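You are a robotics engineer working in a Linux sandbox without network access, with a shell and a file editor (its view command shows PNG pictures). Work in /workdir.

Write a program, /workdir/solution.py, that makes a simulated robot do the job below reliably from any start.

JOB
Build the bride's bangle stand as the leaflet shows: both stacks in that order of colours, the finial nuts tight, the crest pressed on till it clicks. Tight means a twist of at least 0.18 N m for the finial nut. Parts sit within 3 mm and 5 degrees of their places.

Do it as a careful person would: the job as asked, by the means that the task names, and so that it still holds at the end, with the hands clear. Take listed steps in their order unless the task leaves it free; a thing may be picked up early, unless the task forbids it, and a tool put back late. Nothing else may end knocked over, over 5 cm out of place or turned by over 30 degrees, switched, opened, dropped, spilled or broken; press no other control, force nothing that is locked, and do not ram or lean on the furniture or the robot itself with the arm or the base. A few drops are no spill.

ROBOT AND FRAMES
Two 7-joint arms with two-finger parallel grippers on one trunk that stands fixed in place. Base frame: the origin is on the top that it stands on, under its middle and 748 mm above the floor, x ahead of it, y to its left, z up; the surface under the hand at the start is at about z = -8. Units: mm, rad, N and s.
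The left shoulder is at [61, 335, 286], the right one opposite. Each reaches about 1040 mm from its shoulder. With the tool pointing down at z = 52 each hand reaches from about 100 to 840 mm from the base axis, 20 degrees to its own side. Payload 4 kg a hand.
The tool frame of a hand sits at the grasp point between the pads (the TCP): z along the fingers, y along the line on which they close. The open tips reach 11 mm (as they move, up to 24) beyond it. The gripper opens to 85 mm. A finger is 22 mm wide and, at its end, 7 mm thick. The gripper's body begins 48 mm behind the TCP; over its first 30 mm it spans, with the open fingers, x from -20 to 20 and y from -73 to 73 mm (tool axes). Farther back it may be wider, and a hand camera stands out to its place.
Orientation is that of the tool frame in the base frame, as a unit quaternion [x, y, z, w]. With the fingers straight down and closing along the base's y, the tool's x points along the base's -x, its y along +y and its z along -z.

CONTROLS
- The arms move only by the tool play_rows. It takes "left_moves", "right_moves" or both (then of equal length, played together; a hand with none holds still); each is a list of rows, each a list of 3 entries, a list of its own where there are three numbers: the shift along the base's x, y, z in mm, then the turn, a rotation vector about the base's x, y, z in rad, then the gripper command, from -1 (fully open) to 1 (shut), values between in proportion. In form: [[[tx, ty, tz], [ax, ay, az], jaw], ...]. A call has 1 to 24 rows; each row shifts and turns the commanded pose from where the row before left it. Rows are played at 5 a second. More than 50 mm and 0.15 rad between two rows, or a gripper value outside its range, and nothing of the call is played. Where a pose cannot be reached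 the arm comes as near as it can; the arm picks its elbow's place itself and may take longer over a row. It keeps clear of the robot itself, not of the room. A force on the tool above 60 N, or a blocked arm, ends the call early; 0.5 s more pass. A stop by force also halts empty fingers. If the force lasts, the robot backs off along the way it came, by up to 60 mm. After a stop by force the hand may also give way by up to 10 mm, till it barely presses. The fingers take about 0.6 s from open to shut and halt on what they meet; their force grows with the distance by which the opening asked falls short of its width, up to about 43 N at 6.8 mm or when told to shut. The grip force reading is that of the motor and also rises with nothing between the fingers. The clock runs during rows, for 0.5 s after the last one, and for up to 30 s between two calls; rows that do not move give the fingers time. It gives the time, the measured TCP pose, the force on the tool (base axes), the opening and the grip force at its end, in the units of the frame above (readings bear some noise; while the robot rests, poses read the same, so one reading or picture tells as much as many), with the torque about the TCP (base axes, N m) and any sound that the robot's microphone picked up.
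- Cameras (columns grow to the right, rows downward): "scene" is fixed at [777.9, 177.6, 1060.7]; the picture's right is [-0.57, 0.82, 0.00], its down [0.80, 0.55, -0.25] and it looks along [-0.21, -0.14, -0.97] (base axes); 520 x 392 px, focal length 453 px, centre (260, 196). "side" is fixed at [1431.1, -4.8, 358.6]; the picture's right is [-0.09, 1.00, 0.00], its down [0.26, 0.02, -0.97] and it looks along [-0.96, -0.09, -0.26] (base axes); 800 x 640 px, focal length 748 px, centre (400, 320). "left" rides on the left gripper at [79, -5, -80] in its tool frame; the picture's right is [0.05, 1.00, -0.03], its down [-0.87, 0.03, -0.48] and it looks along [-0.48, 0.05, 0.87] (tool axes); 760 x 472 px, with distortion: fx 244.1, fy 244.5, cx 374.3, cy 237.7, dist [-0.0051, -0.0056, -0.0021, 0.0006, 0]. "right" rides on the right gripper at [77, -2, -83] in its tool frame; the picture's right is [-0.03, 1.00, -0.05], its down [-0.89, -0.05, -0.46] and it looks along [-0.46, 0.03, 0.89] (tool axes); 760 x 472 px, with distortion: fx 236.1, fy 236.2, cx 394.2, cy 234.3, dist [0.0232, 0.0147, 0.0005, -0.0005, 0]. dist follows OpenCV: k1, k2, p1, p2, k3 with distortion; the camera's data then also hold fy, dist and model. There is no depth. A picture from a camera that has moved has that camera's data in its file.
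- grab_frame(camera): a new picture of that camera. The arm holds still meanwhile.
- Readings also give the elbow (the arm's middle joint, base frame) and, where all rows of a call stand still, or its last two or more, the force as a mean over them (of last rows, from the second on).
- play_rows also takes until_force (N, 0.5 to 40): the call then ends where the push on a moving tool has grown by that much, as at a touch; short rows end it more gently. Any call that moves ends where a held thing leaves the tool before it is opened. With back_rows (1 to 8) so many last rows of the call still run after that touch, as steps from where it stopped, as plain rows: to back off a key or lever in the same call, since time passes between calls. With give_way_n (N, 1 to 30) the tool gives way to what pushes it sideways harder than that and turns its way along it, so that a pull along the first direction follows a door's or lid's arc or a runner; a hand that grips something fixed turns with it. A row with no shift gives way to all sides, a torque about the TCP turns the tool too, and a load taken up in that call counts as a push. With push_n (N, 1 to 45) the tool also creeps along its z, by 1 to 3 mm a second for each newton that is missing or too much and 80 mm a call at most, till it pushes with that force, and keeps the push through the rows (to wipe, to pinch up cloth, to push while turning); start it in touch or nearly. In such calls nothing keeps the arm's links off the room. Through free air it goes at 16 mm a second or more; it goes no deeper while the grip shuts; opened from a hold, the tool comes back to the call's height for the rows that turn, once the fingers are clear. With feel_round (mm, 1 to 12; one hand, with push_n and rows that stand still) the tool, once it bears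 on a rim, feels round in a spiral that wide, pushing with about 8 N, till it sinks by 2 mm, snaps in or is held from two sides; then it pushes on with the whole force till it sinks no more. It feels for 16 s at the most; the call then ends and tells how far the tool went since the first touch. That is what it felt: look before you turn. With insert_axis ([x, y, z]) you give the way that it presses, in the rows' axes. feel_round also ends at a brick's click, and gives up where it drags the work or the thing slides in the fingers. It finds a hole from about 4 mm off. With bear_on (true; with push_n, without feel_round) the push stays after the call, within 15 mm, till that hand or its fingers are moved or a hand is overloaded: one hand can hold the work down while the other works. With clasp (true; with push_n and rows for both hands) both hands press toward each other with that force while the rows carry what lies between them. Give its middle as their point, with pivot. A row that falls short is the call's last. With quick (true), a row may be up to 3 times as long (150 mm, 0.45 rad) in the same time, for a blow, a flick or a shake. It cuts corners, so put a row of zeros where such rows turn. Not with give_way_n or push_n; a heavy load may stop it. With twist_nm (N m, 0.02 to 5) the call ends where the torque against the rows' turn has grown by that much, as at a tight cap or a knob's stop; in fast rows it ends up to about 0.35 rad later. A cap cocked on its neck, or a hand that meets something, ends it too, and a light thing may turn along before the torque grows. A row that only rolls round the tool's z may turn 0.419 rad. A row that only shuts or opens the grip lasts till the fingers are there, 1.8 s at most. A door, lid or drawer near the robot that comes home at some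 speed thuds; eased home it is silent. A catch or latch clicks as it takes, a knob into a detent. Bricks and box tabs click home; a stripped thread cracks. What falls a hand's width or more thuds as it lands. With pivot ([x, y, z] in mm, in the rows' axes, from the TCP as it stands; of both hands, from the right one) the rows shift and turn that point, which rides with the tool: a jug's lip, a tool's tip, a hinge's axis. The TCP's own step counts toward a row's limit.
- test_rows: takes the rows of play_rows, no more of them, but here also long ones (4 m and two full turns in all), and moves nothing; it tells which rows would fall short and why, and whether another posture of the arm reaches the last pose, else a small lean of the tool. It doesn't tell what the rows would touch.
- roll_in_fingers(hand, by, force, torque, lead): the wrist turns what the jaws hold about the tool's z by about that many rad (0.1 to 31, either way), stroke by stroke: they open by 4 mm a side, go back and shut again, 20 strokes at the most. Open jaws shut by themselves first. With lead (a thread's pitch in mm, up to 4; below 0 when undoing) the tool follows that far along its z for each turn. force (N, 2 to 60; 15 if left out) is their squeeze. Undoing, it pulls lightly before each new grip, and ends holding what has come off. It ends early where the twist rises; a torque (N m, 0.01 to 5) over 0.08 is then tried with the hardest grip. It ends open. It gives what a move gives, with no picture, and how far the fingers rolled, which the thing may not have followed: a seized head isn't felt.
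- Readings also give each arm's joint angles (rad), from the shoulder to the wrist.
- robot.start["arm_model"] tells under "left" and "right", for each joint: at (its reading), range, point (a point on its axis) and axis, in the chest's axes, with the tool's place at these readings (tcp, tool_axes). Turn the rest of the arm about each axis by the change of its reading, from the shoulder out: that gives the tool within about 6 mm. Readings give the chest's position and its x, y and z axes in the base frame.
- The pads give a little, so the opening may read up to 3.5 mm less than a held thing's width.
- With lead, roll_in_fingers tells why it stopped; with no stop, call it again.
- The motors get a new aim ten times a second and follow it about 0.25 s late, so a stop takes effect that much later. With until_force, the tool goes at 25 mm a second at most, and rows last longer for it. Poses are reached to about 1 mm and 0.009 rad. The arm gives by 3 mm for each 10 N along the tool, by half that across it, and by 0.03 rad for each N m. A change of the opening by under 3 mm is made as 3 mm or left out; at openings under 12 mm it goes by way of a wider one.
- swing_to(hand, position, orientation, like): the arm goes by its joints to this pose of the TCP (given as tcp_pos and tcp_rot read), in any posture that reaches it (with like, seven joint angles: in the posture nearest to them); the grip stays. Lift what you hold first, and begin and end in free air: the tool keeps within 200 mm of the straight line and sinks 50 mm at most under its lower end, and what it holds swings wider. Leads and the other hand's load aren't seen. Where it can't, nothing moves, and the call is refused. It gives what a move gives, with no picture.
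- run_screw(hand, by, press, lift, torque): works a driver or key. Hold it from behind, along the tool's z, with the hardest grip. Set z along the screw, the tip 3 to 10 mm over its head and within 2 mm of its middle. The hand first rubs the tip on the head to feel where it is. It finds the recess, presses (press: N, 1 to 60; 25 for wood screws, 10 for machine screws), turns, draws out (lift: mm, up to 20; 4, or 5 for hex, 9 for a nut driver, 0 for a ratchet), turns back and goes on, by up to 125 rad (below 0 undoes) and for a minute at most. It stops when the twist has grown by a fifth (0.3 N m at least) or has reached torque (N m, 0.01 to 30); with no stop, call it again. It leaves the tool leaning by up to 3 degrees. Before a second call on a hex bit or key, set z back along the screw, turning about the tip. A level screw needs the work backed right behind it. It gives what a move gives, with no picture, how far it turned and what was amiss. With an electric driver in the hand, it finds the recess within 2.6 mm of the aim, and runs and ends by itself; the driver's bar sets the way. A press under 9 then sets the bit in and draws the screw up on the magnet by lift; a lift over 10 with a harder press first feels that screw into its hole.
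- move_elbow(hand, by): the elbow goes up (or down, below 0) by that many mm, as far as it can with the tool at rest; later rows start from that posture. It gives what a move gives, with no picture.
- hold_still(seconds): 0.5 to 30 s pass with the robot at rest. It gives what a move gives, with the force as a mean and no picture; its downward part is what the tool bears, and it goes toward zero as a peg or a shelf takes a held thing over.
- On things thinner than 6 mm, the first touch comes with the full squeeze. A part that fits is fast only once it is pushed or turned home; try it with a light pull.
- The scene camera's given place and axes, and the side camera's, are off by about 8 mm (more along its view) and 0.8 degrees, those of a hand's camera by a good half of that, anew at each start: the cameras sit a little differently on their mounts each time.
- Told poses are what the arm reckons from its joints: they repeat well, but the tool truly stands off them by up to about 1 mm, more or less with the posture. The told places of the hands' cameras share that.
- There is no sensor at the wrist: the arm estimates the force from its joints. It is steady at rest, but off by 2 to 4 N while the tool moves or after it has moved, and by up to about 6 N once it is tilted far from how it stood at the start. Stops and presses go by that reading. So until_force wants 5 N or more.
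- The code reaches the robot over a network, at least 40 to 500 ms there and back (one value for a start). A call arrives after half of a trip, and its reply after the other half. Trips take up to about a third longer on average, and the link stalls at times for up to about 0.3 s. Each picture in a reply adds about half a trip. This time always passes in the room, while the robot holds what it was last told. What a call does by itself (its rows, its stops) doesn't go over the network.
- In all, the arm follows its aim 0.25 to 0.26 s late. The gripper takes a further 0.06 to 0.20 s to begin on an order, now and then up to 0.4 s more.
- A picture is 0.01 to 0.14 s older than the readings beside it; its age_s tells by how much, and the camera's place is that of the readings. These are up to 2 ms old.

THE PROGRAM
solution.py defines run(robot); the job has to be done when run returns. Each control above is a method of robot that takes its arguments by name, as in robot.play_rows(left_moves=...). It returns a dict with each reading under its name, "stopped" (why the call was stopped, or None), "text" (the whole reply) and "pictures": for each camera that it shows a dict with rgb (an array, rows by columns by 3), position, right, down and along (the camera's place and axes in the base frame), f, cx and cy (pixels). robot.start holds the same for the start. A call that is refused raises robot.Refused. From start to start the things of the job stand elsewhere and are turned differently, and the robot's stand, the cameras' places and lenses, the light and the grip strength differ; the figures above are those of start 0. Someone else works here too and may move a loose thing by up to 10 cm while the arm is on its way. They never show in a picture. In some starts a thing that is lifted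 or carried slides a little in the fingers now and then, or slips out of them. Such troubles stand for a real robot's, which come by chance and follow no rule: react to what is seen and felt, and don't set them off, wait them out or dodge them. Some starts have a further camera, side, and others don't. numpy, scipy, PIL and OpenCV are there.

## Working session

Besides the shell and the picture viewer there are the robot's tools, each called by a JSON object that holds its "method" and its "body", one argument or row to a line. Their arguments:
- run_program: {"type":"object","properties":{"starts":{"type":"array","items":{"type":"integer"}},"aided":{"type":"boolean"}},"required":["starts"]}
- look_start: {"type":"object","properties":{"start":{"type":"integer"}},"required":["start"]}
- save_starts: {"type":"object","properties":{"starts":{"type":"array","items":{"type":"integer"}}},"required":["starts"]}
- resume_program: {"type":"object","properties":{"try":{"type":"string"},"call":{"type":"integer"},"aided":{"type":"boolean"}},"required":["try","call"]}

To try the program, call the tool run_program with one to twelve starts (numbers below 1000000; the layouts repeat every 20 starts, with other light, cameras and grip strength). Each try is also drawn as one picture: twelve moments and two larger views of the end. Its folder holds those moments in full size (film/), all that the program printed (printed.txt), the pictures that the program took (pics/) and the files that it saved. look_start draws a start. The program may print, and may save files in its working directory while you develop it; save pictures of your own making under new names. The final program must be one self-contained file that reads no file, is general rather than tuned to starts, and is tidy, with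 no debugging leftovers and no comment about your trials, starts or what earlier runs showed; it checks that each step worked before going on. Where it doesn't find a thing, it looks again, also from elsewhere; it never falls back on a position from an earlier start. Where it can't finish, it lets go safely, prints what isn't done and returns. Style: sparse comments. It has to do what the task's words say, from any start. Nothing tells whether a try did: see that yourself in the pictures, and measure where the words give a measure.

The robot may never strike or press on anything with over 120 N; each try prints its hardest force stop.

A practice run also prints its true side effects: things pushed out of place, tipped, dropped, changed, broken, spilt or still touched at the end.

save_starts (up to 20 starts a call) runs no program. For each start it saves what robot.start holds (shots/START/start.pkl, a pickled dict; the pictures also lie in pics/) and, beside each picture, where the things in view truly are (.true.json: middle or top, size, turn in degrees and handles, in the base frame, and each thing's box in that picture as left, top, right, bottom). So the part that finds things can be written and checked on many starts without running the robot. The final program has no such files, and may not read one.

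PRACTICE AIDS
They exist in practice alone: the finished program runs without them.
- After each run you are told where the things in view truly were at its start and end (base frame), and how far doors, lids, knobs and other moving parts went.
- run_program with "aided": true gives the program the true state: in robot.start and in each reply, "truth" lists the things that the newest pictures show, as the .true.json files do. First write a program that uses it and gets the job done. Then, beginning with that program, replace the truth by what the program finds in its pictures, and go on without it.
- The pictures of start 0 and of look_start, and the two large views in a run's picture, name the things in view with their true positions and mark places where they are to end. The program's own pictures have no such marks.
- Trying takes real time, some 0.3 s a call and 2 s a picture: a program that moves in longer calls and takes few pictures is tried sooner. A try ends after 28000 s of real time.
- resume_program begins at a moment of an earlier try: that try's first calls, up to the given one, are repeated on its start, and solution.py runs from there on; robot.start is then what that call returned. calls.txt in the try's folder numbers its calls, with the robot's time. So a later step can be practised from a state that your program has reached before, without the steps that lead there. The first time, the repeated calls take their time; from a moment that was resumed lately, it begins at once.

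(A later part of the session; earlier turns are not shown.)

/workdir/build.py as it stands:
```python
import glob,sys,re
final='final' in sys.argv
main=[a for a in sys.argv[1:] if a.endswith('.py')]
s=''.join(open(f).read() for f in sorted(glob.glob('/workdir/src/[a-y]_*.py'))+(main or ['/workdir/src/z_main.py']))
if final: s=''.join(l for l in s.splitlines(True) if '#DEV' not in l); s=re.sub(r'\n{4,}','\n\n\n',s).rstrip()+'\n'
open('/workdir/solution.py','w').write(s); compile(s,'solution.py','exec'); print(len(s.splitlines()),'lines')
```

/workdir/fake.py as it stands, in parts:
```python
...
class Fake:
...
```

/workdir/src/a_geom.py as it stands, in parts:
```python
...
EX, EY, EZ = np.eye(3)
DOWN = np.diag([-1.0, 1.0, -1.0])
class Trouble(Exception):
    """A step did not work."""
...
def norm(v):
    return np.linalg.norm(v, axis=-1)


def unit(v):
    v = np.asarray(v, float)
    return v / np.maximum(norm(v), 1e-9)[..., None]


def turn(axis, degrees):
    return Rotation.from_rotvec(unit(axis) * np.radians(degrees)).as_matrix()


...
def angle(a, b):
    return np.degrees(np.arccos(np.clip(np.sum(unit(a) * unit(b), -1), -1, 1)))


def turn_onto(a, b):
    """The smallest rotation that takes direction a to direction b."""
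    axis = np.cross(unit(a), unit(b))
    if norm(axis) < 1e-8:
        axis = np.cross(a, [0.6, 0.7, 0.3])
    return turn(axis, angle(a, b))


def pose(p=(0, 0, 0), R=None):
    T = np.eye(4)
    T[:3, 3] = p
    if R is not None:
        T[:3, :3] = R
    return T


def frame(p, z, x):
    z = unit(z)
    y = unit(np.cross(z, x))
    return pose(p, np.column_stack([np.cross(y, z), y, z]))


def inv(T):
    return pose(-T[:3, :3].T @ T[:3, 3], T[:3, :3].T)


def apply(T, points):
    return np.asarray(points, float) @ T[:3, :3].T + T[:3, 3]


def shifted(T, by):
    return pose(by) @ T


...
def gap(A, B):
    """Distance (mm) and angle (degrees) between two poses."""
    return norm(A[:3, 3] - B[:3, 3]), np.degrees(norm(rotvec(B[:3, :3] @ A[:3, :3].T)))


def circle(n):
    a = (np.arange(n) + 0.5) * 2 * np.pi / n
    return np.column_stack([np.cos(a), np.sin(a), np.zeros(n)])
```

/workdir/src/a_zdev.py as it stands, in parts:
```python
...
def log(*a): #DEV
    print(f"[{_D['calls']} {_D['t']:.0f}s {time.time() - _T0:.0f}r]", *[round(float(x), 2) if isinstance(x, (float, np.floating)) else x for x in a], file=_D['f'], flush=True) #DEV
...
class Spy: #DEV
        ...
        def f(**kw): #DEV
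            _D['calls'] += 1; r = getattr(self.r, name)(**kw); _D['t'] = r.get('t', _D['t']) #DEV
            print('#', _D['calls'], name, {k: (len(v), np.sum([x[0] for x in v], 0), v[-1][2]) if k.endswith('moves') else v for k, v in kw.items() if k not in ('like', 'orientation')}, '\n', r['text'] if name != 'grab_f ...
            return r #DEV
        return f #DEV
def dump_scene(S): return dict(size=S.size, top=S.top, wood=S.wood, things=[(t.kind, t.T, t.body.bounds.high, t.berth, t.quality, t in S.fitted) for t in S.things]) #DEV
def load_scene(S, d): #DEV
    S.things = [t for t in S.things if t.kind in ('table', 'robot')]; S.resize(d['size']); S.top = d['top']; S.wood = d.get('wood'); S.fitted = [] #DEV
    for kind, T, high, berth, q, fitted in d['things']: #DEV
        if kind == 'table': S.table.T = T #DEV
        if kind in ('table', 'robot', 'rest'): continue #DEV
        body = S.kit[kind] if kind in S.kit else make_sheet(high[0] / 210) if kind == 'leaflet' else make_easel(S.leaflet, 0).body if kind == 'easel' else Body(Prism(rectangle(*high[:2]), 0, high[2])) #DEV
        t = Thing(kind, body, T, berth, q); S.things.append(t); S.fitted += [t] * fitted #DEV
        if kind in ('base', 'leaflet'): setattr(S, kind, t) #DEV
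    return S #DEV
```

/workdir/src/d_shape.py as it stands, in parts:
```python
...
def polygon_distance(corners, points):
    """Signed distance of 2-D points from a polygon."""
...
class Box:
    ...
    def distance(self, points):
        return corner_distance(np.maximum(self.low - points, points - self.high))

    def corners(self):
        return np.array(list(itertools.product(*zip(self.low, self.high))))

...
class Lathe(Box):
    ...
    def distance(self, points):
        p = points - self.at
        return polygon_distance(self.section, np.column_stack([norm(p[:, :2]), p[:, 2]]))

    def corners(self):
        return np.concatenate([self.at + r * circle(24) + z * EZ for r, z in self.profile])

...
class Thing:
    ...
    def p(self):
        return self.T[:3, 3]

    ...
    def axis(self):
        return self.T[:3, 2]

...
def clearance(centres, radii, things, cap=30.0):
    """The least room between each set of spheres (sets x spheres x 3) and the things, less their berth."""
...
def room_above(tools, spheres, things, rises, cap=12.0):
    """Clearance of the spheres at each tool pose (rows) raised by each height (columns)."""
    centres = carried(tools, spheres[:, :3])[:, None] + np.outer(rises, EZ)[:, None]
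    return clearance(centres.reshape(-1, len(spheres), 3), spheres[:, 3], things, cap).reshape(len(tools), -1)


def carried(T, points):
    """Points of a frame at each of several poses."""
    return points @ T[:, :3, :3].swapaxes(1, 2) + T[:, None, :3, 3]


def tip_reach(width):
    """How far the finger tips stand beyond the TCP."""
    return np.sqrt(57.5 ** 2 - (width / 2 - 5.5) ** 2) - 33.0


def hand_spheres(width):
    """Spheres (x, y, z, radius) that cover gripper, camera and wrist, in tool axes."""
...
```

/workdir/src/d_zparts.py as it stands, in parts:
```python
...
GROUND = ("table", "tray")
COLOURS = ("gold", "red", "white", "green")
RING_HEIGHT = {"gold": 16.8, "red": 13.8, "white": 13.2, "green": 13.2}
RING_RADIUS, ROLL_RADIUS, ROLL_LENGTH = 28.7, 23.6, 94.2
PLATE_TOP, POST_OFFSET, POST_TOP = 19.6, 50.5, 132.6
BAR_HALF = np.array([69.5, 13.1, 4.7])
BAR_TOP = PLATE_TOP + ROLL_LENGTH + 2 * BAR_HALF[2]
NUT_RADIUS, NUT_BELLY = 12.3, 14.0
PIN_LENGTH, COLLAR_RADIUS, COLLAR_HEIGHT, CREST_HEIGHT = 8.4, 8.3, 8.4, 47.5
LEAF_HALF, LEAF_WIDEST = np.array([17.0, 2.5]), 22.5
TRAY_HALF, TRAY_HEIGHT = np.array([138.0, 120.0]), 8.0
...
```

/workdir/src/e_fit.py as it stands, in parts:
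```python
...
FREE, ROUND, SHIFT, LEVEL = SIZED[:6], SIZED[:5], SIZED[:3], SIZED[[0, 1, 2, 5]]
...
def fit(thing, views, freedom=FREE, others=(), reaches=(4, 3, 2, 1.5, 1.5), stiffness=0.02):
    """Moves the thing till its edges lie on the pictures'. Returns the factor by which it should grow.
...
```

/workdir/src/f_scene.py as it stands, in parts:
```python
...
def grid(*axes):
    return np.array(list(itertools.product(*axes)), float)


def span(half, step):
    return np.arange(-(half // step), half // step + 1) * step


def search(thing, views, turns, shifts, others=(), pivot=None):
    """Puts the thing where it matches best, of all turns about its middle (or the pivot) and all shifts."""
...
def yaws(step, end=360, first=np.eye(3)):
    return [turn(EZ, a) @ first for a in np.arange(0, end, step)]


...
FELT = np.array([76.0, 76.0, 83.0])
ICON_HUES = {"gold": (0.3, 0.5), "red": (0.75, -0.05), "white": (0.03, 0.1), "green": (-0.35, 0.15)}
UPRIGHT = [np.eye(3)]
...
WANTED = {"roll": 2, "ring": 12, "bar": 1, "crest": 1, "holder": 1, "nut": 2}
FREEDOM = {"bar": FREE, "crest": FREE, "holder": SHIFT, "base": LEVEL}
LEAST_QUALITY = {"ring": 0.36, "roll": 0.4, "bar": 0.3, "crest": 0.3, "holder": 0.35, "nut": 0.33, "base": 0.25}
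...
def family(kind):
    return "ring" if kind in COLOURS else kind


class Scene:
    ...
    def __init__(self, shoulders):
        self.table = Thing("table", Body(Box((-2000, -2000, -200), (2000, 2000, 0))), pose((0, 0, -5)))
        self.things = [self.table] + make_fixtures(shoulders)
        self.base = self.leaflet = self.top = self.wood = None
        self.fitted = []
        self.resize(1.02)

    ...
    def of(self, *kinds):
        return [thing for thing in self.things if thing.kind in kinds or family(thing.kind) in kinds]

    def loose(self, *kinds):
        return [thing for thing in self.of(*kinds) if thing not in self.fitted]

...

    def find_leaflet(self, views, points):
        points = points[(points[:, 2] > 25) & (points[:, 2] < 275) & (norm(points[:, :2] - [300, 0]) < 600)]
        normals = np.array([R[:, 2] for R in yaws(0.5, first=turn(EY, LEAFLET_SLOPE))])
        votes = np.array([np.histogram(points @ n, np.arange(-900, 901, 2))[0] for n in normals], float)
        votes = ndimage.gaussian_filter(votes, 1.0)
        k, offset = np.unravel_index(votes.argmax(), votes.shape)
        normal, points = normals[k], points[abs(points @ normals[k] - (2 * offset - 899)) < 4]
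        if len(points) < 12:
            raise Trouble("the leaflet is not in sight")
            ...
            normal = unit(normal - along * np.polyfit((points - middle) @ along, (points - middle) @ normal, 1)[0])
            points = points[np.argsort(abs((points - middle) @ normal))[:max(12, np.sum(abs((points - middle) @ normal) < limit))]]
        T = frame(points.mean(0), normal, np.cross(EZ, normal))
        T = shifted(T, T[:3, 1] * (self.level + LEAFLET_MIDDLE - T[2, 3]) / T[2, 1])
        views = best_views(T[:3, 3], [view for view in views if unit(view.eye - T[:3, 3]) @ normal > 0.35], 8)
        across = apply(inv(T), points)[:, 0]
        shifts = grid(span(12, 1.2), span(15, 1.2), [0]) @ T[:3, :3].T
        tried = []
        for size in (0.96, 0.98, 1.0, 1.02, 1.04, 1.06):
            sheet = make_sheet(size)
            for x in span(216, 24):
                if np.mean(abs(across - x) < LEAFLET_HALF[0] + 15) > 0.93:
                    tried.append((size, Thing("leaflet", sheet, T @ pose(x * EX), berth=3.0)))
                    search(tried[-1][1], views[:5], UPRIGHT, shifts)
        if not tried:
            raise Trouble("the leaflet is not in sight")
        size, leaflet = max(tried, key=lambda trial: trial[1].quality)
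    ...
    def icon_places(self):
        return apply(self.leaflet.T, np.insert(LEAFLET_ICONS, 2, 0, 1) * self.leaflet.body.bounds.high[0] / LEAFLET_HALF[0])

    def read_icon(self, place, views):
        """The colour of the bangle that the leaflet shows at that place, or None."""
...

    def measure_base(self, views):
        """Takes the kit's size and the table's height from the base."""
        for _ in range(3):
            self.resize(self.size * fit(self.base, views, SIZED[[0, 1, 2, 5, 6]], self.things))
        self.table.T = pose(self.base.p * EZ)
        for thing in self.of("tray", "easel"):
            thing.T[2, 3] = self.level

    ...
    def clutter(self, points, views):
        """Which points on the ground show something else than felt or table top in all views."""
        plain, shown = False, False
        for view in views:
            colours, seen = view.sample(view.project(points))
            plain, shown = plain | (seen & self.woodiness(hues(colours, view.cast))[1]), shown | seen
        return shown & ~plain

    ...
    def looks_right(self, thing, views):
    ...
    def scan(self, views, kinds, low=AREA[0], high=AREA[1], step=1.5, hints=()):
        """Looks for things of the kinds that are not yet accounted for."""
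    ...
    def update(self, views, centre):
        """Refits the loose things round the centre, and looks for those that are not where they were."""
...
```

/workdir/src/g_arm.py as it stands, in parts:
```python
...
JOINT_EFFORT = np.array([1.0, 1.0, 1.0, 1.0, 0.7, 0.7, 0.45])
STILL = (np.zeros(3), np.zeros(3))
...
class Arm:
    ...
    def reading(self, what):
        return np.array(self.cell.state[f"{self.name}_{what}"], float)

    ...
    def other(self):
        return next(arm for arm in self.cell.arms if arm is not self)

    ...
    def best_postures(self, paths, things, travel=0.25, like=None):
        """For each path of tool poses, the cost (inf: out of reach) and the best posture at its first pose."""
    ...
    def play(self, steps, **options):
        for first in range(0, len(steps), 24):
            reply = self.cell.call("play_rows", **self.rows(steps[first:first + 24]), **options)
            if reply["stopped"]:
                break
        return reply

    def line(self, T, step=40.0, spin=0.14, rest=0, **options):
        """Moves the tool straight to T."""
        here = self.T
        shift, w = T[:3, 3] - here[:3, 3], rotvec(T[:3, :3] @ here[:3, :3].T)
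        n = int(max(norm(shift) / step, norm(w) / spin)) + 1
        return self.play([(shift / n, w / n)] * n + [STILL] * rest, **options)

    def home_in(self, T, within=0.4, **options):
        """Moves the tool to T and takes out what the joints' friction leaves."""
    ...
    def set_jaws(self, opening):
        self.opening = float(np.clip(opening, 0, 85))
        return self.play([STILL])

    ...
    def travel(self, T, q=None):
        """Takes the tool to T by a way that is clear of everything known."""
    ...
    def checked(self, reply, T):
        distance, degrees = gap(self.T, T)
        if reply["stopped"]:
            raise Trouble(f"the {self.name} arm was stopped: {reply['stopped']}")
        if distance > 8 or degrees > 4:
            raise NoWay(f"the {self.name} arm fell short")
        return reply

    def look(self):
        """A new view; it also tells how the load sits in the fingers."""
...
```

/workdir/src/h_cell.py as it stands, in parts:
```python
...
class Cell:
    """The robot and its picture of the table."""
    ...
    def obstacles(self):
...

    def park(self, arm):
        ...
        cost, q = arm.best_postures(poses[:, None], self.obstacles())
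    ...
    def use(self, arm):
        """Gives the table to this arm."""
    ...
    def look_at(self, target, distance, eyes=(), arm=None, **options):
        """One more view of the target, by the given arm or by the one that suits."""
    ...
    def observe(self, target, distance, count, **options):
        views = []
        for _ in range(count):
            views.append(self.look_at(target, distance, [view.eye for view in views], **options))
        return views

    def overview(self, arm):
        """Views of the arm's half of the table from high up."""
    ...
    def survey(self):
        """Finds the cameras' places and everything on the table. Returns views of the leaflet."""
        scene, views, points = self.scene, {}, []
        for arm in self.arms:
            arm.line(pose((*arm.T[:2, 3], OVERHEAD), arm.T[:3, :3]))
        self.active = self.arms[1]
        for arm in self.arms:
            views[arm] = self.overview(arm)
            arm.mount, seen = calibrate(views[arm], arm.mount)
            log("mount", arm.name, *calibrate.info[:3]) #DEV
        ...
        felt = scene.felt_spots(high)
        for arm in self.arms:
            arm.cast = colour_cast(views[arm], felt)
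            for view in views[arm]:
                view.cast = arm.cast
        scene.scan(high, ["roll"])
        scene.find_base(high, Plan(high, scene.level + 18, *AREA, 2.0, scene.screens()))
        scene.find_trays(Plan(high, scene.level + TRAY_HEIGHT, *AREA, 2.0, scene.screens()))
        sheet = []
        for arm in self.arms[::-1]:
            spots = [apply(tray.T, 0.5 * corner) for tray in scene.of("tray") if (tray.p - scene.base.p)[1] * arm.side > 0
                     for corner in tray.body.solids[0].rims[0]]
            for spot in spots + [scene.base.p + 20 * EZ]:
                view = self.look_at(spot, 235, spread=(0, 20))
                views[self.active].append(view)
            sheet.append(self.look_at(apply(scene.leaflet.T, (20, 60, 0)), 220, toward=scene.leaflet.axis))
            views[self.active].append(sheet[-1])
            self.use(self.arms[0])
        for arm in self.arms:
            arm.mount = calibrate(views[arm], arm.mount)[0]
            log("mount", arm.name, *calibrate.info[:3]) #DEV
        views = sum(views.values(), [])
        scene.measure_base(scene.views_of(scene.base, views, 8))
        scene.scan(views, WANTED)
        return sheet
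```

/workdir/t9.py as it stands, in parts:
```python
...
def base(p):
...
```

```bash
cd /workdir && python3 - <<'E'
s=open('src/f_scene.py').read()
s=s.replace('{"gold": (0.3, 0.5), "red": (0.75, -0.05), "white": (0.03, 0.1), "green": (-0.35, 0.15)}','{"gold": (0.21, 0.37), "red": (0.5, -0.04), "white": (0.05, 0.1), "green": (-0.21, 0.17)}').replace("(0.96, 0.98, 1.0, 1.02, 1.04, 1.06)","(0.975, 1.0, 1.025)")
s=s.replace('''    def measure_base(self, views):''','''    def move_base(self, T):
        for thing in self.fitted:
            thing.T = T @ inv(self.base.T) @ thing.T
        self.base.T = T

    def follow_base(self, views):
        """Refits the base with all that is on it; False if it is not near where it was."""
        others = [thing for thing in self.things if thing is not self.base]
        trial = Thing("base", self.base.body, self.base.T)
        search(trial, views, [turn(EZ, a) for a in span(3, 1.5)], grid(span(6, 1), span(6, 1), [0]), others)
        fit(trial, views, LEVEL, others, (3, 2, 1.5), (0.02, 0.02, 1.0, 0.02))
        log("   base", trial.quality, trial.p - self.base.p, gap(trial.T, self.base.T)[1]) #DEV
        if trial.quality > LEAST_QUALITY["base"]:
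            self.move_base(trial.T)
        return trial.quality > LEAST_QUALITY["base"]

    def measure_base(self, views):''')
open('src/f_scene.py','w').write(s)
s=open('src/h_cell.py').read()
s=s.replace('''        sheet = []
''','').replace('''            sheet.append(self.look_at(apply(scene.leaflet.T, (20, 60, 0)), 220, toward=scene.leaflet.axis))
            views[self.active].append(sheet[-1])
''','').replace("        return sheet\n","        return views\n").replace("Returns views of the leaflet.","Returns the views.")
s=s.rstrip()+'''

    def read_leaflet(self, views):
        """The bangles' colours from the bottom up."""
        order = []
        for place in self.scene.icon_places():
            fresh = []
            while not (colour := self.scene.read_icon(place, views + fresh)):
                if len(fresh) == 3:
                    raise Trouble("the leaflet cannot be read")
                fresh.append(self.look_at(place, 220, [view.eye for view in fresh], toward=self.scene.leaflet.axis))
            order.append(colour)
            views = views + fresh
        return order

    def seek(self, kind, near):
        """Searches ever more widely for a thing of the kind, and returns it."""
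        scene, views = self.scene, []
        if near is not None:
            middle = np.append(near[:2], scene.level + 10)
            views = self.observe(middle, 230, 3)
            scene.scan(views, [family(kind)], middle[:2] - 260, middle[:2] + 260, 1.3)
        for step in (lambda: [self.look_at(spot, 230, spread=(0, 20)) for spot in scene.patrol(near)],
                     lambda: [view for arm in self.arms for view in self.overview(arm)]):
            if not scene.loose(kind):
                views += step()
                scene.scan(views, [family(kind)])
        if not scene.loose(kind):
            raise Trouble(f"no loose {kind} is in sight")


'''
open('src/h_cell.py','w').write(s)
s=open('src/f_scene.py').read()
s=s.replace('''    def find_leaflet(''','''    def patrol(self, near):
        """Spots all over the work area, in the order of a walk."""
        spots = [apply(tray.T, 0.8 * corner) for tray in self.of("tray") for corner in tray.body.solids[0].rims[0]]
        spots += [self.base.p + way * unit(self.leaflet.axis * [1, 1, 0]) for way in (-110, 130)]
        walk = [self.base.p if near is None else near]
        while spots:
            walk.append(spots.pop(norm(np.array(spots) - walk[-1]).argmin()))
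        return walk[1:]

    def free_spots(self, thing, radius):
        """Flat and empty places on the trays or between them, the roomiest and nearest first."""
        spots = np.concatenate([apply(tray.T, grid(span(190, 15), span(190, 15), [0])) for tray in self.of("tray")])
        hull = cv2.convexHull(np.float32([apply(t.T, t.body.bounds.corners())[:, :2] for t in self.of("tray")]).reshape(-1, 2))
        spots = spots[polygon_distance(hull[:, 0], spots) < -radius - 12]
        edge = np.min([polygon_distance(apply(t.T, t.body.solids[0].rims[0])[:, :2], spots) for t in self.of("tray")], 0)
        spots[:, 2] = self.level + TRAY_HEIGHT * (edge < 0)
        others = [t for t in self.things if t is not thing and t.kind not in GROUND]
        room = np.minimum(clearance(spots[:, None] + np.outer([5, 30], EZ), 0.0, others, 90.0), 2 * abs(edge) - radius)
        room = np.minimum(room, norm((spots - self.bar_rests)[:, :2]) - 85) - radius
        worth = np.minimum(room, 55) - 0.06 * norm(spots - self.base.p) - 0.04 * norm(spots - [480, 0, 0])
        chosen = []
        for k in np.argsort(-worth):
            if room[k] > 12 and len(chosen) < 4 and all(norm(spots[k] - spot) > 90 for spot in chosen):
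                chosen.append(spots[k])
        return chosen

    def find_leaflet(''').replace("self.top = self.wood = None","self.top = self.wood = self.bar_rests = None")
open('src/f_scene.py','w').write(s)
s=open('src/h_cell.py').read()
s=s.replace('''        scene.scan(views, WANTED)
''','''        scene.scan(views, WANTED)
        scene.bar_rests = (scene.of("bar") + [scene.base])[0].p.copy()
''')
open('src/h_cell.py','w').write(s)
s=open('src/a_zdev.py').read()
s=s.replace("wood=S.wood,","wood=S.wood, rests=S.bar_rests,").replace("S.wood = d.get('wood');","S.wood = d.get('wood'); S.bar_rests = d.get('rests');")
open('src/a_zdev.py','w').write(s)
E
cat > src/i_grasp.py <<'E'
# ---------------------------------------------------------------- choosing grasps

FINGER_HALF = 11.0
HALF_TURN = pose(R=turn(EZ, 180))
OTHER_END = pose(R=turn(EY, 180))


def pinch(point, closing, up, tilt, depth, width):
    """Tool pose whose pads close on the point, leaning by tilt from up, their lowest corner that deep below it."""
    t = np.radians(tilt)
    aside = np.sign(tilt) * FINGER_HALF * (max(0.0, 1 - abs(tilt) / 45) - np.cos(t))
    tip = pose((aside, 0, FINGER_HALF * abs(np.sin(t)) - depth), turn(EY, tilt) @ DOWN)
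    return frame(point, up, np.cross(closing, up)) @ tip @ pose(-tip_reach(max(width - 2, 0)) * EZ)


def rest_frames(thing):
    """The frames of the thing that look alike and are worth trying as its own."""
    if thing.kind == "crest":
        return [thing.T if thing.T[2, 1] > 0 else thing.T @ HALF_TURN]
    if thing.kind == "bar":
        return [thing.T if thing.axis[2] > 0 else thing.T @ OTHER_END]
    z = thing.axis * (-1 if thing.kind != "nut" and thing.axis[2] < 0 else 1)
    T = frame(thing.p, z, np.cross(EZ, z) if abs(z[2]) < 0.95 else EX)
    return [T, T @ OTHER_END] if thing.kind != "nut" and z[2] < 0.5 else [T]


def grasps(thing, T, s):
    """The width to grip and the ways to do it, as (cost, tool pose), for the thing in frame T at size s."""
    x, y, z = T[:3, :3].T
    upright = z[2] > 0.8
    around = circle(36) @ turn(EZ, 5) @ T[:3, :3].T

    def ways(width, points, closings, up, tilts, depths):
        return s * width, [(cost + far + abs(tilt) / 40, pinch(apply(T, s * np.array(point)), closing, up, tilt, s * depth, s * width))
                           for (point, far), closing, tilt, (depth, cost) in itertools.product(points, closings, tilts, depths)]

    if thing.kind in COLOURS:
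        low = RING_HEIGHT[thing.kind] / 2
        if upright:
            return ways(2 * RING_RADIUS, [((0, 0, 0), 0)], around, z, (0, -14, 14, -28, 28), [(low - 1.8, 0), (low - 6.5, 2)])
        return ways(2 * RING_RADIUS, [((0, 0, 0), 0)], (x, -x), y, (-60, -45, 45, 60), [(8, 0)])
    if thing.kind == "roll":
        end = [((0, 0, ROLL_LENGTH / 2 - 21), 0)]
        if upright:
            return ways(2 * ROLL_RADIUS, end, around[::3], z, span(45, 15), [(14, 0)])
        return ways(2 * ROLL_RADIUS, end, (x, -x), y, span(90, 10), [(16, 0), (12, 1)])
    if thing.kind == "bar":
        points = [((along, 0, 0), abs(along) / 8) for along in (0, -10, 10)]
        return ways(2 * BAR_HALF[1], points, (y, -y), z, span(30, 10), [(BAR_HALF[2] - 1, 0)])
    if thing.kind == "nut":
        belly = [((0, 0, NUT_BELLY), 0)]
        if upright:
            return ways(2 * NUT_RADIUS, belly, around, z, (0,), [(9, 0), (4, 2)])
        return ways(2 * NUT_RADIUS, belly, (x, -x), y, span(70, 10), [(10.8, 0), (8, 1), (5, 2.5), (3, 5)])
    widest = [((0, 0, LEAF_WIDEST), 0)]
    if upright:
        return ways(2 * LEAF_HALF[1], widest, (y, -y), z, (0,), [(LEAF_WIDEST - COLLAR_HEIGHT - 2, 0)])
    return ways(2 * LEAF_HALF[0], widest, (x, -x), y, span(70, 10), [(d, 0.5 * (8 - d)) for d in np.arange(8, 1, -0.75)])


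@dataclass
class Seat:
    """Where a part is to go: a pose on an anchor, entered from that height; its turn is free unless keyed."""
    anchor: Thing
    local: np.ndarray
    entry: float
    keyed: bool = False
    slide: float = 0.0

    @property
    def T(self):
        return self.anchor.T @ self.local

    def tool(self, hold, like):
        """The tool pose, turned about as `like` is, that seats a part so held."""
        now, T = like @ hold, self.T
        if self.keyed:
            return min(T, T @ HALF_TURN, key=lambda T: gap(T, now)[1]) @ inv(hold)
        return pose(T[:3, 3], turn_onto(now[:3, 2], T[:3, 2]) @ now[:3, :3]) @ inv(hold)


@dataclass
class Move:
    """A way to take a part to its seat."""
    cost: float
    arm: Arm
    width: float
    opening: float
    hold: np.ndarray
    take: np.ndarray
    take_posture: np.ndarray
    leave: np.ndarray
    leave_posture: np.ndarray


def lean_cost(tools):
    lean = angle(tools[:, :3, 2], -EZ)
    return np.where(lean > 72, np.inf, (lean / 50) ** 2)


def lowest_release(tools, spheres, things, seat):
    """How far above each tool pose the hand has to stop, and the room it has from there up."""
    rises = np.append(np.arange(0, seat.slide + 1, 3), np.arange(seat.slide + 12, seat.entry + 12, 12))
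    room = np.minimum.accumulate(room_above(tools, spheres, things, rises)[:, ::-1], 1)[:, ::-1]
    first = np.argmax(room > 1.5, 1) if seat.slide else np.zeros(len(room), int)
    return rises[first], room[np.arange(len(room)), first]


def landings(arm, seat, hold, width, things):
    """Costs, tool poses and postures with which a part so held can be seated."""
    turns = yaws(180 if seat.keyed else 15)
    tools = np.array([seat.T @ pose(R=R) @ inv(hold) for R in turns])
    cost = lean_cost(tools)
    if np.isinf(cost).all():
        return cost, tools, np.zeros((len(tools), 7))
    spheres = np.vstack([hand_spheres(width + 10), hand_spheres(width)])
    early, room = lowest_release(tools, spheres, things, seat)
    aside = room_above(tools, spheres, [t for t in things if norm((t.middle - seat.T[:3, 3])[:2]) > 60 and t.kind not in GROUND],
                       (early.min(), early.min() + 25, early.min() + 50)).min(1)
    cost += np.where((early > seat.slide) | (room < 0.2), np.inf, early / 60) + (12 - aside) / 6
    strain, q = arm.best_postures(np.stack([shifted(tools, (seat.entry + 15) * EZ), tools], 1), things, 0.02)
    return cost + strain, tools, q


def plan_move(cell, thing, seat, views=(), shunned=(), arms=None):
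    """The best way to take the thing to the seat, or None. Shunned are tool poses that failed."""
    scene, best = cell.scene, None
    others = [other for other in scene.things if other is not thing]
    near = [other for other in others if other.distance(thing.middle[None], 0)[0] < 400]
    ground, solid = ([other for other in near if (other.kind in GROUND) == which] for which in (True, False))
    for T in rest_frames(thing):
        width, ways = grasps(thing, T, scene.size)
        cost, tools = map(np.array, zip(*ways))
        cost += lean_cost(tools)
        cost[room_above(tools, hand_spheres(max(width - 2, 0)), ground, [0])[:, 0] < 0.1] = np.inf
        for failed in shunned:
            cost += 3.0 * ((norm(tools[:, :3, 3] - failed[:3, 3]) < 20) & (abs(tools[:, :3, 1] @ failed[:3, 1]) > 0.9)
                           & (angle(tools[:, :3, 2], failed[:3, 2]) < 16))
        cost, tools = cost[np.isfinite(cost)], tools[np.isfinite(cost)]
        if not len(tools):
            continue
        crowding, slacks = [], np.array([15, 9, 5.0])
        for slack in slacks:
            spheres = hand_spheres(width + slack)
            room = room_above(tools, spheres, solid, (0, 8, 20, 40)).min(1)
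            room = np.minimum(room, room_above(tools, spheres, ground, [0])[:, 0] * 30)
            room = np.minimum(room, room_above(tools, spheres, [thing], [0])[:, 0] * 8)
            crowding.append(np.where(room > 0.6, 5 / np.maximum(room + 0.6, 1), np.inf) + 12 / slack
                            + unseen_clutter(scene, tools, width + slack, views))
        cost, slack = cost + np.min(crowding, 0), slacks[np.argmin(crowding, 0)]
        keep = np.argsort(cost)[:min(150, np.isfinite(cost).sum())]
        cost, tools, slack = cost[keep], tools[keep], slack[keep]
        for arm in arms or cell.arms if len(keep) else ():
            strain, postures = arm.best_postures(np.stack([shifted(tools, 60 * EZ), tools], 1), others)
            total, known = cost + strain + 0.6 * (arm is not cell.active), {}
            for k in np.argsort(total):
                if total[k] >= (best.cost - 0.5 if best else np.inf):
                    break
                hold = inv(tools[k]) @ T
                key = k if seat.keyed else tuple(np.round(inv(hold)[2] * [8, 8, 8, 0.3]))
                if key not in known:
                    known[key] = landings(arm, seat, hold, width, others)
                more, leaves, qs = known[key]
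                more = more + 0.2 * norm((qs - postures[k]) * JOINT_EFFORT)
                j = more.argmin()
                if total[k] + more[j] < (best.cost if best else np.inf):
                    best = Move(total[k] + more[j], arm, width, width + slack[k], hold, tools[k], postures[k], leaves[j], qs[j])
    if best: log("   plan", thing.kind, best.arm.name, "cost", best.cost, "slack", best.opening - best.width, "take", best.take[:3, 3], best.take[:3, 1], angle(best.take[:3, 2], -EZ), "leave", angle(best.leave[:3, 2], -EZ), "q", best.take_posture, best.leave_posture) #DEV
    return best


def unseen_clutter(scene, tools, opening, views):
    """A cost for grasps whose finger tips would come down where the views show more than bare ground."""
    if not views or tools[:, 2, 3].min() > scene.level + 60:
        return 0.0
    tips = carried(tools, grid(span(9, 3), np.outer([-1, 1], opening / 2 + np.array([1, 4, 7])).ravel(), [tip_reach(opening)]))
    tips[..., 2] = scene.level + 6
    return 4 * scene.clutter(tips, views).mean(1)


E
cat > src/j_job.py <<'E'
# ---------------------------------------------------------------- the job

TOUCH = 7.0
SQUEEZE = 8.0
HOVER = {"roll": 62.0, "ring": 50.0, "bar": 55.0, "nut": 38.0, "crest": 45.0}


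class Job:
    def __init__(self, robot):
        self.cell = Cell(robot)
        self.scene = self.cell.scene
        self.order = []
        self.shunned = []
        self.last_seen = {}

    def seat(self, x, z, entry, **options):
        s = self.scene.size
        return Seat(self.scene.base, pose((s * x, 0, s * z)), s * entry + 7, **options)

    def choose(self, kind):
        """The loose part of the kind to use next."""
        if not self.scene.loose(kind):
            self.cell.seek(kind, self.last_seen.get(kind))
        side = self.cell.active.side
        return min(self.scene.loose(kind), key=lambda thing: norm((thing.p - self.scene.base.p)[:2])
                   + 150 * ((thing.p - self.scene.base.p)[1] * side < 0) * (self.scene.base.distance(thing.middle[None])[0] > 50))

    def inspect(self, thing, move):
        """Looks at the thing and its neighbours from close by. Returns it, as it is now, and the views."""
        cell, kind, middle = self.cell, thing.kind, thing.middle
        self.last_seen[kind] = middle
        if move:
            arm, hover = move.arm, shifted(move.take, HOVER[family(kind)] * EZ)
            cell.use(arm)
            arm.opening = max(move.opening, 60.0)
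            eye = apply(hover, arm.eye)
            views = [cell.look_at(middle, norm(eye - middle), [eye], arm, turns=[hover[:3, :3]], spread=(0, 50))]
            arm.travel(hover, move.take_posture)
            views.append(arm.look())
        else:
            views = cell.observe(middle, 150, 3)
        self.scene.update(views, middle)
        found = min(self.scene.loose(kind), key=lambda other: norm(other.middle - middle), default=None)
        if found is None or norm(found.middle - middle) > 30:
            raise Trouble(f"the {kind} is not where it was")
        return found, views

    def take(self, thing, seat):
        """Picks the thing up so that it can go to the seat. Returns the move, or None if no grasp serves."""
        move = plan_move(self.cell, thing, seat, shunned=self.shunned)
        for _ in range(3):
            first = move
            thing, views = self.inspect(thing, move)
            move = plan_move(self.cell, thing, seat, views, self.shunned)
            if not move or (first and move.arm is first.arm and gap(move.take, first.take)[1] < 45):
                break
        if move:
            self.grip(thing, move)
        return thing, move

    def grip(self, thing, move):
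        arm, kind = move.arm, family(thing.kind)
        self.cell.use(arm)
        hover = shifted(move.take, HOVER[kind] * EZ)
        if max(gap(arm.T, hover)) > 6:
            arm.travel(hover, move.take_posture)
        arm.opening = move.opening
        top = apply(thing.T, thing.body.skin)[:, 2].max() - apply(move.take, hand_spheres(move.opening)[:, :3])[:, 2].min()
        above = shifted(move.take, min(top + 8, HOVER[kind]) * EZ)
        arm.checked(arm.home_in(above, 0.6, step=20, rest=1), above)
        arm.line(move.take, step=4, until_force=TOUCH)
        if gap(arm.T, move.take)[0] > 3:
            self.shunned.append(move.take)
            raise Trouble(f"the fingers met something beside the {thing.kind}")
        arm.set_jaws(move.width - SQUEEZE)
        log("   grip", thing.kind, move.width, arm.width, arm.reading("grip_force"), (arm.T - move.take)[:3, 3], arm.reading("wrist_force")) #DEV
        if not max(move.width - 5.5, 0.8) < arm.width < move.width + 2.5:
            self.shunned.append(move.take)
            arm.set_jaws(move.opening)
            raise Trouble(f"the fingers did not close on the {thing.kind}")
        arm.load, arm.hold = thing, inv(arm.T) @ move.take @ move.hold
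        arm.hold[1, 3] = move.hold[1, 3]
        lifted = shifted(arm.T, 28 * EZ)
        arm.checked(arm.line(lifted, step=10), lifted)

    def bring(self, move, seat):
        """Carries the load to just above the seat and lines it up. Returns the tool pose that seats it."""
        arm = move.arm
        hover = shifted(seat.tool(arm.hold, move.leave), (seat.entry + 6) * EZ)
        target = seat.T[:3, 3].copy()
        if seat.anchor is self.scene.base:
            target[2] = self.scene.level + self.scene.size * (BAR_TOP if self.scene.fitted else 70)
        arm.travel(shifted(hover, 15 * EZ), move.leave_posture)
        views = []
        if seat.anchor is not self.scene.table:
            eye = apply(hover, arm.eye)
            views.append(self.cell.look_at(target, norm(eye - target), [eye], arm, turns=[hover[:3, :3]], spread=(0, 55)))
        arm.travel(hover, move.leave_posture)
        views.append(arm.look())
        if seat.anchor is self.scene.base and not self.scene.follow_base(views):
            raise Trouble("the base is not where it was")
        if seat.anchor.kind == "holder":
            fit(seat.anchor, views, SHIFT, self.scene.things)
            log("   holder", seat.anchor.p, seat.anchor.quality) #DEV
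        tool = seat.tool(arm.hold, arm.T)
        above = shifted(tool, (seat.entry - 3) * EZ)
        arm.checked(arm.home_in(above), above)
        return tool

    def lower(self, arm, tool, step=5.0):
        """Goes down to the tool pose till something is touched. Returns the height that is left."""
        reply = arm.line(tool, step=step, until_force=TOUCH)
        log("   lower", (arm.T - tool)[:3, 3], arm.reading("wrist_force"), arm.width) #DEV
        return arm.T[2, 3] - tool[2, 3]

    def release(self, arm, rise, by=10.0):
        thing = arm.load
        thing.T = arm.T @ arm.hold
        arm.load = None
        arm.set_jaws(max(arm.width + by, 13))
        up = shifted(arm.T, rise * EZ)
        arm.checked(arm.line(up, step=18), up)

    def confirm(self, arm, thing, seat):
        """Looks whether the thing sits in its seat."""
        thing.T = seat.tool(np.eye(4), thing.T)
        arm.opening = max(arm.opening, 60.0)
        view = self.cell.look_at(thing.middle, 170, arm=arm, turns=[arm.T[:3, :3]], spread=(38, 60))
        trial = Thing(thing.kind, thing.body, thing.T)
        self.scene.things.remove(thing)
        fit(trial, [view], FREEDOM.get(thing.kind, ROUND), self.scene.things, stiffness=0.3)
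        good = self.scene.looks_right(trial, [view])
        self.scene.things.append(thing)
        log("   confirm", good, trial.quality, trial.p - thing.p, gap(trial.T, thing.T)[1]) #DEV
        self.scene.fitted.append(thing)

    def thread_on(self, arm, tool, seat):
        """Lowers a bored part over the post's tip, feeling for it if it bears on the tip."""
        inside = shifted(tool, max(seat.entry - 15, 0) * EZ)
        if self.lower(arm, inside, 2.5) > 2.5:
            reply = arm.play([STILL] * 3, push_n=8, feel_round=4, insert_axis=[0, 0, -1])
            log("   feel", reply["text"][-400:]) #DEV
        return pose((*arm.T[:2, 3], tool[2, 3]), tool[:3, :3])

    def fit_roll(self, x):
        seat = self.seat(x, PLATE_TOP + ROLL_LENGTH / 2, POST_TOP - PLATE_TOP)
        roll, move = self.take(self.choose("roll"), seat)
        arm = move.arm
        tool = self.thread_on(arm, self.bring(move, seat), seat)
        if self.lower(arm, shifted(tool, EZ)) > 8:
            raise Trouble("the roll does not go down its post")
        self.release(arm, 70)
        self.confirm(arm, roll, seat)

    def fit_ring(self, x, layer):
        colour = self.order[layer]
        floor = PLATE_TOP + sum(RING_HEIGHT[below] for below in self.order[:layer])
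        seat = self.seat(x, floor + RING_HEIGHT[colour] / 2, POST_TOP - floor, slide=60.0)
        ring, move = self.take(self.choose(colour), seat)
        arm = move.arm
        tool = self.bring(move, seat)
        early = lowest_release(tool[None], hand_spheres(arm.width + 3), self.cell.obstacles(), seat)[0][0]
        log("   early", early) #DEV
        if self.lower(arm, shifted(tool, (early + 1) * EZ)) > 8:
            raise Trouble("the bangle does not go down its roll")
        self.release(arm, seat.entry - early + 8)
        self.confirm(arm, ring, seat)

    def fit_bar(self):
        seat = self.seat(0, BAR_TOP - BAR_HALF[2], POST_TOP - PLATE_TOP - ROLL_LENGTH, keyed=True)
        bar, move = self.take(self.choose("bar"), seat)
        arm = move.arm
        tool = self.thread_on(arm, self.bring(move, seat), seat)
        if self.lower(arm, tool, 3) > 4:
            raise Trouble("the bar does not go down the posts")
        self.release(arm, 40)
        self.confirm(arm, bar, seat)

    def stand_up(self, thing):
        for spot in self.scene.free_spots(thing, 13):
            seat = Seat(self.scene.table, pose(spot - self.scene.table.p), 15.0)
            if plan_move(self.cell, thing, seat, shunned=self.shunned):
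                break
        thing, move = self.take(thing, seat)
        arm = move.arm
        tool = self.bring(move, seat)
        self.lower(arm, shifted(tool, -1.5 * EZ), 2)
        self.release(arm, 45)
        return thing

    def save(self, k): #DEV
        c = self.cell #DEV
        pickle.dump(dict(k=k, call=_D['calls'], start=c.robot.start, state=c.state, scene=dump_scene(self.scene), order=self.order, active=c.active.name, arms=[(a.mount, a.cast, a.opening, a.hold, a.load and [t for t in self.scene.things if t.kind not in ('table', 'robot')].index(a.load)) for a in c.arms]), open(f"ck_{k}_{_D['calls']}.pkl", 'wb')) #DEV
        log("== checkpoint", k) #DEV

def restore(robot, path): #DEV
    d = pickle.load(open(path, 'rb')); now = robot.start; robot.start = d['start']; job = Job(robot); c = job.cell #DEV
    c.state.update(d['state']); c.state.update(now); load_scene(c.scene, d['scene']); job.order = d['order']; _D['calls'] = d['call']; job.k0 = d['k'] #DEV
    for a, (a.mount, a.cast, a.opening, a.hold, i) in zip(c.arms, d['arms']): #DEV
        a.load = None if i is None else [t for t in c.scene.things if t.kind not in ('table', 'robot')][i] #DEV
        if a.name == d['active']: c.active = a #DEV
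    return job #DEV

E
cat > exp/e3.py <<'E'
def run(robot):
    job=Job(Spy(robot)); c=job.cell
    try:
        job.order=c.read_leaflet(c.survey()); log(job.order,{k:len(c.scene.of(k)) for k in WANTED}); job.save(0)
        steps=[(job.fit_roll,x) for x in (-POST_OFFSET,POST_OFFSET)]+[(job.fit_ring,x,k) for k in range(2) for x in (-POST_OFFSET,POST_OFFSET)]+[(job.fit_bar,)]+[(lambda: job.stand_up(job.choose('nut')),)]
        for k,(f,*a) in enumerate(steps):
            f(*a); job.save(k+1)
    except Exception: log(traceback.format_exc()); print(traceback.format_exc()[-400:])
    log(time.process_time(), resource.getrusage(0).ru_maxrss)
E
python3 build.py exp/e3.py
cat > t14.py <<'E'
from fake import *
from dev import _D
for r in sys.argv[1:]:
    os.chdir('/tmp'); job=Job(Spy(Fake(int(r.split('start')[1])%20))); _D['f']=None; c=job.cell; S=c.scene
    load_scene(S,pickle.load(open(f'/workdir/runs/{r}/scene.pkl','rb'))); S.bar_rests=S.of('bar')[0].p
    for a in c.arms: c.park(a)
    c.active=c.arms[0]; job.order=['gold','red','white','green','red','gold']
    def go(t,seat):
        t0=time.time(); m=plan_move(c,t,seat); print(round(time.time()-t0,1),'s', 'NONE' if m is None else ''); t.T=seat.T; S.fitted.append(t)
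    for x in (-50.5,50.5): go(job.choose('roll'),job.seat(x, PLATE_TOP + ROLL_LENGTH / 2, POST_TOP - PLATE_TOP))
    floor=PLATE_TOP
    for col in job.order:
        for x in (-50.5,50.5): go(job.choose(col),job.seat(x, floor + RING_HEIGHT[col] / 2, POST_TOP - floor, slide=60.0))
        floor+=RING_HEIGHT[col]
    go(job.choose('bar'),job.seat(0, BAR_TOP - BAR_HALF[2], POST_TOP - PLATE_TOP - ROLL_LENGTH, keyed=True))
    for n in S.loose('nut'):
        sp=S.free_spots(n,13); print(sp); go(n,Seat(S.table,pose(sp[0]-S.table.p),15.))
    for n in S.loose('crest'):
        plan_move(c,n,job.seat(0,BAR_TOP,PIN_LENGTH,keyed=True)); go(n,Seat(S.of('holder')[0],pose(9.4*EZ),15.))
E
python3 t14.py 005_start20 | cut -d']' -f2- | sed 's/ q \[.*//' | paste - - | cut -c1-170
```

```text
2205 lines
    glide 10 dq [-0.04  0.   -0.05 -0.    0.01 -0.   -0.01] miss [0. 0.]	    glide 10 dq [-0.82  0.19 -1.2  -0.03  0.33  0.05 -0.34] miss [0. 0.]
    plan roll left cost 4.76 slack 15.0 take [230.05   0.62  23.67] [-0.62  0.79  0.  ] 39.72 leave 50.0	1.2 s 
    plan roll right cost 2.52 slack 15.0 take [ 708.59 -375.85   79.79] [0.87 0.5  0.01] 1.41 leave 0.0	0.1 s 
    plan gold left cost 2.94 slack 15.0 take [376.7  202.39  25.16] [-0.87 -0.5   0.01] 14.6 leave 14.0	1.0 s 
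    plan gold right cost 3.84 slack 15.0 take [179.4  246.83  24.62] [0.17 0.98 0.01] 14.1 leave 14.0	1.2 s 
    plan red left cost 2.99 slack 15.0 take [319.05 257.97  24.96] [-0.17 -0.98 -0.02] 14.23 leave 14.0	0.7 s 
    plan red left cost 2.71 slack 15.0 take [ 623.33 -153.45   24.57] [-0.87 -0.5  -0.01] 13.78 leave 14.0	0.6 s 
    plan white right cost 2.97 slack 15.0 take [258.55 198.54  21.75] [-0.34  0.94  0.01] 0.51 leave 0.0	0.7 s 
    plan white left cost 2.38 slack 15.0 take [647.83 -65.21  24.39] [-1.   -0.   -0.01] 14.21 leave 14.0	0.5 s 
    plan green left cost 2.41 slack 15.0 take [296.53 113.65  23.9 ] [0.34 0.94 0.01] 13.94 leave 14.0	0.5 s 
    plan green right cost 3.36 slack 15.0 take [ 794.74 -164.94   24.24] [ 0.34 -0.94 -0.  ] 14.22 leave 14.0	0.4 s 
    plan red left cost 3.44 slack 15.0 take [264.72 343.21  24.58] [-0.   -1.    0.01] 28.45 leave 28.0	0.6 s 
    plan red right cost 3.06 slack 15.0 take [ 751.95 -298.06   24.76] [ 0.87 -0.5   0.  ] 14.28 leave 14.0	0.4 s 
    plan gold left cost 3.21 slack 15.0 take [734.19 -99.94  25.32] [-0.87 -0.5  -0.  ] 27.92 leave 28.0	0.5 s 
    plan gold right cost 2.56 slack 15.0 take [ 712.77 -206.26   22.47] [0.77 0.64 0.01] 0.49 leave 0.0	0.5 s 
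    plan bar right cost 2.99 slack 15.0 take [138.6  132.01  33.2 ] [ 0.74  0.67 -0.01] 0.43 leave 0.0	0.1 s 
), array([ 530.8 , -147.26,   -8.22]), array([625.01,   6.86,  -8.22]), array([453.92, 137.07,  -8.22])]	0.3 s NONE
), array([443.71, 126.08,  -8.22]), array([625.01,   6.86,  -8.22]), array([320.4 ,  15.43,  -8.22])]	    plan nut right cost 6.49 slack 15.0 take [ 645.86 -304.66   24.4
0.4 s 	    plan crest right cost 9.72 slack 15.0 take [ 591.1  -332.46   24.02] [-0.79 -0.5  -0.36] 50.35 leave 60.0
    plan crest right cost 9.62 slack 15.0 take [ 591.1  -332.46   24.02] [-0.79 -0.5  -0.36] 50.35 leave 60.0	0.3 s 
```

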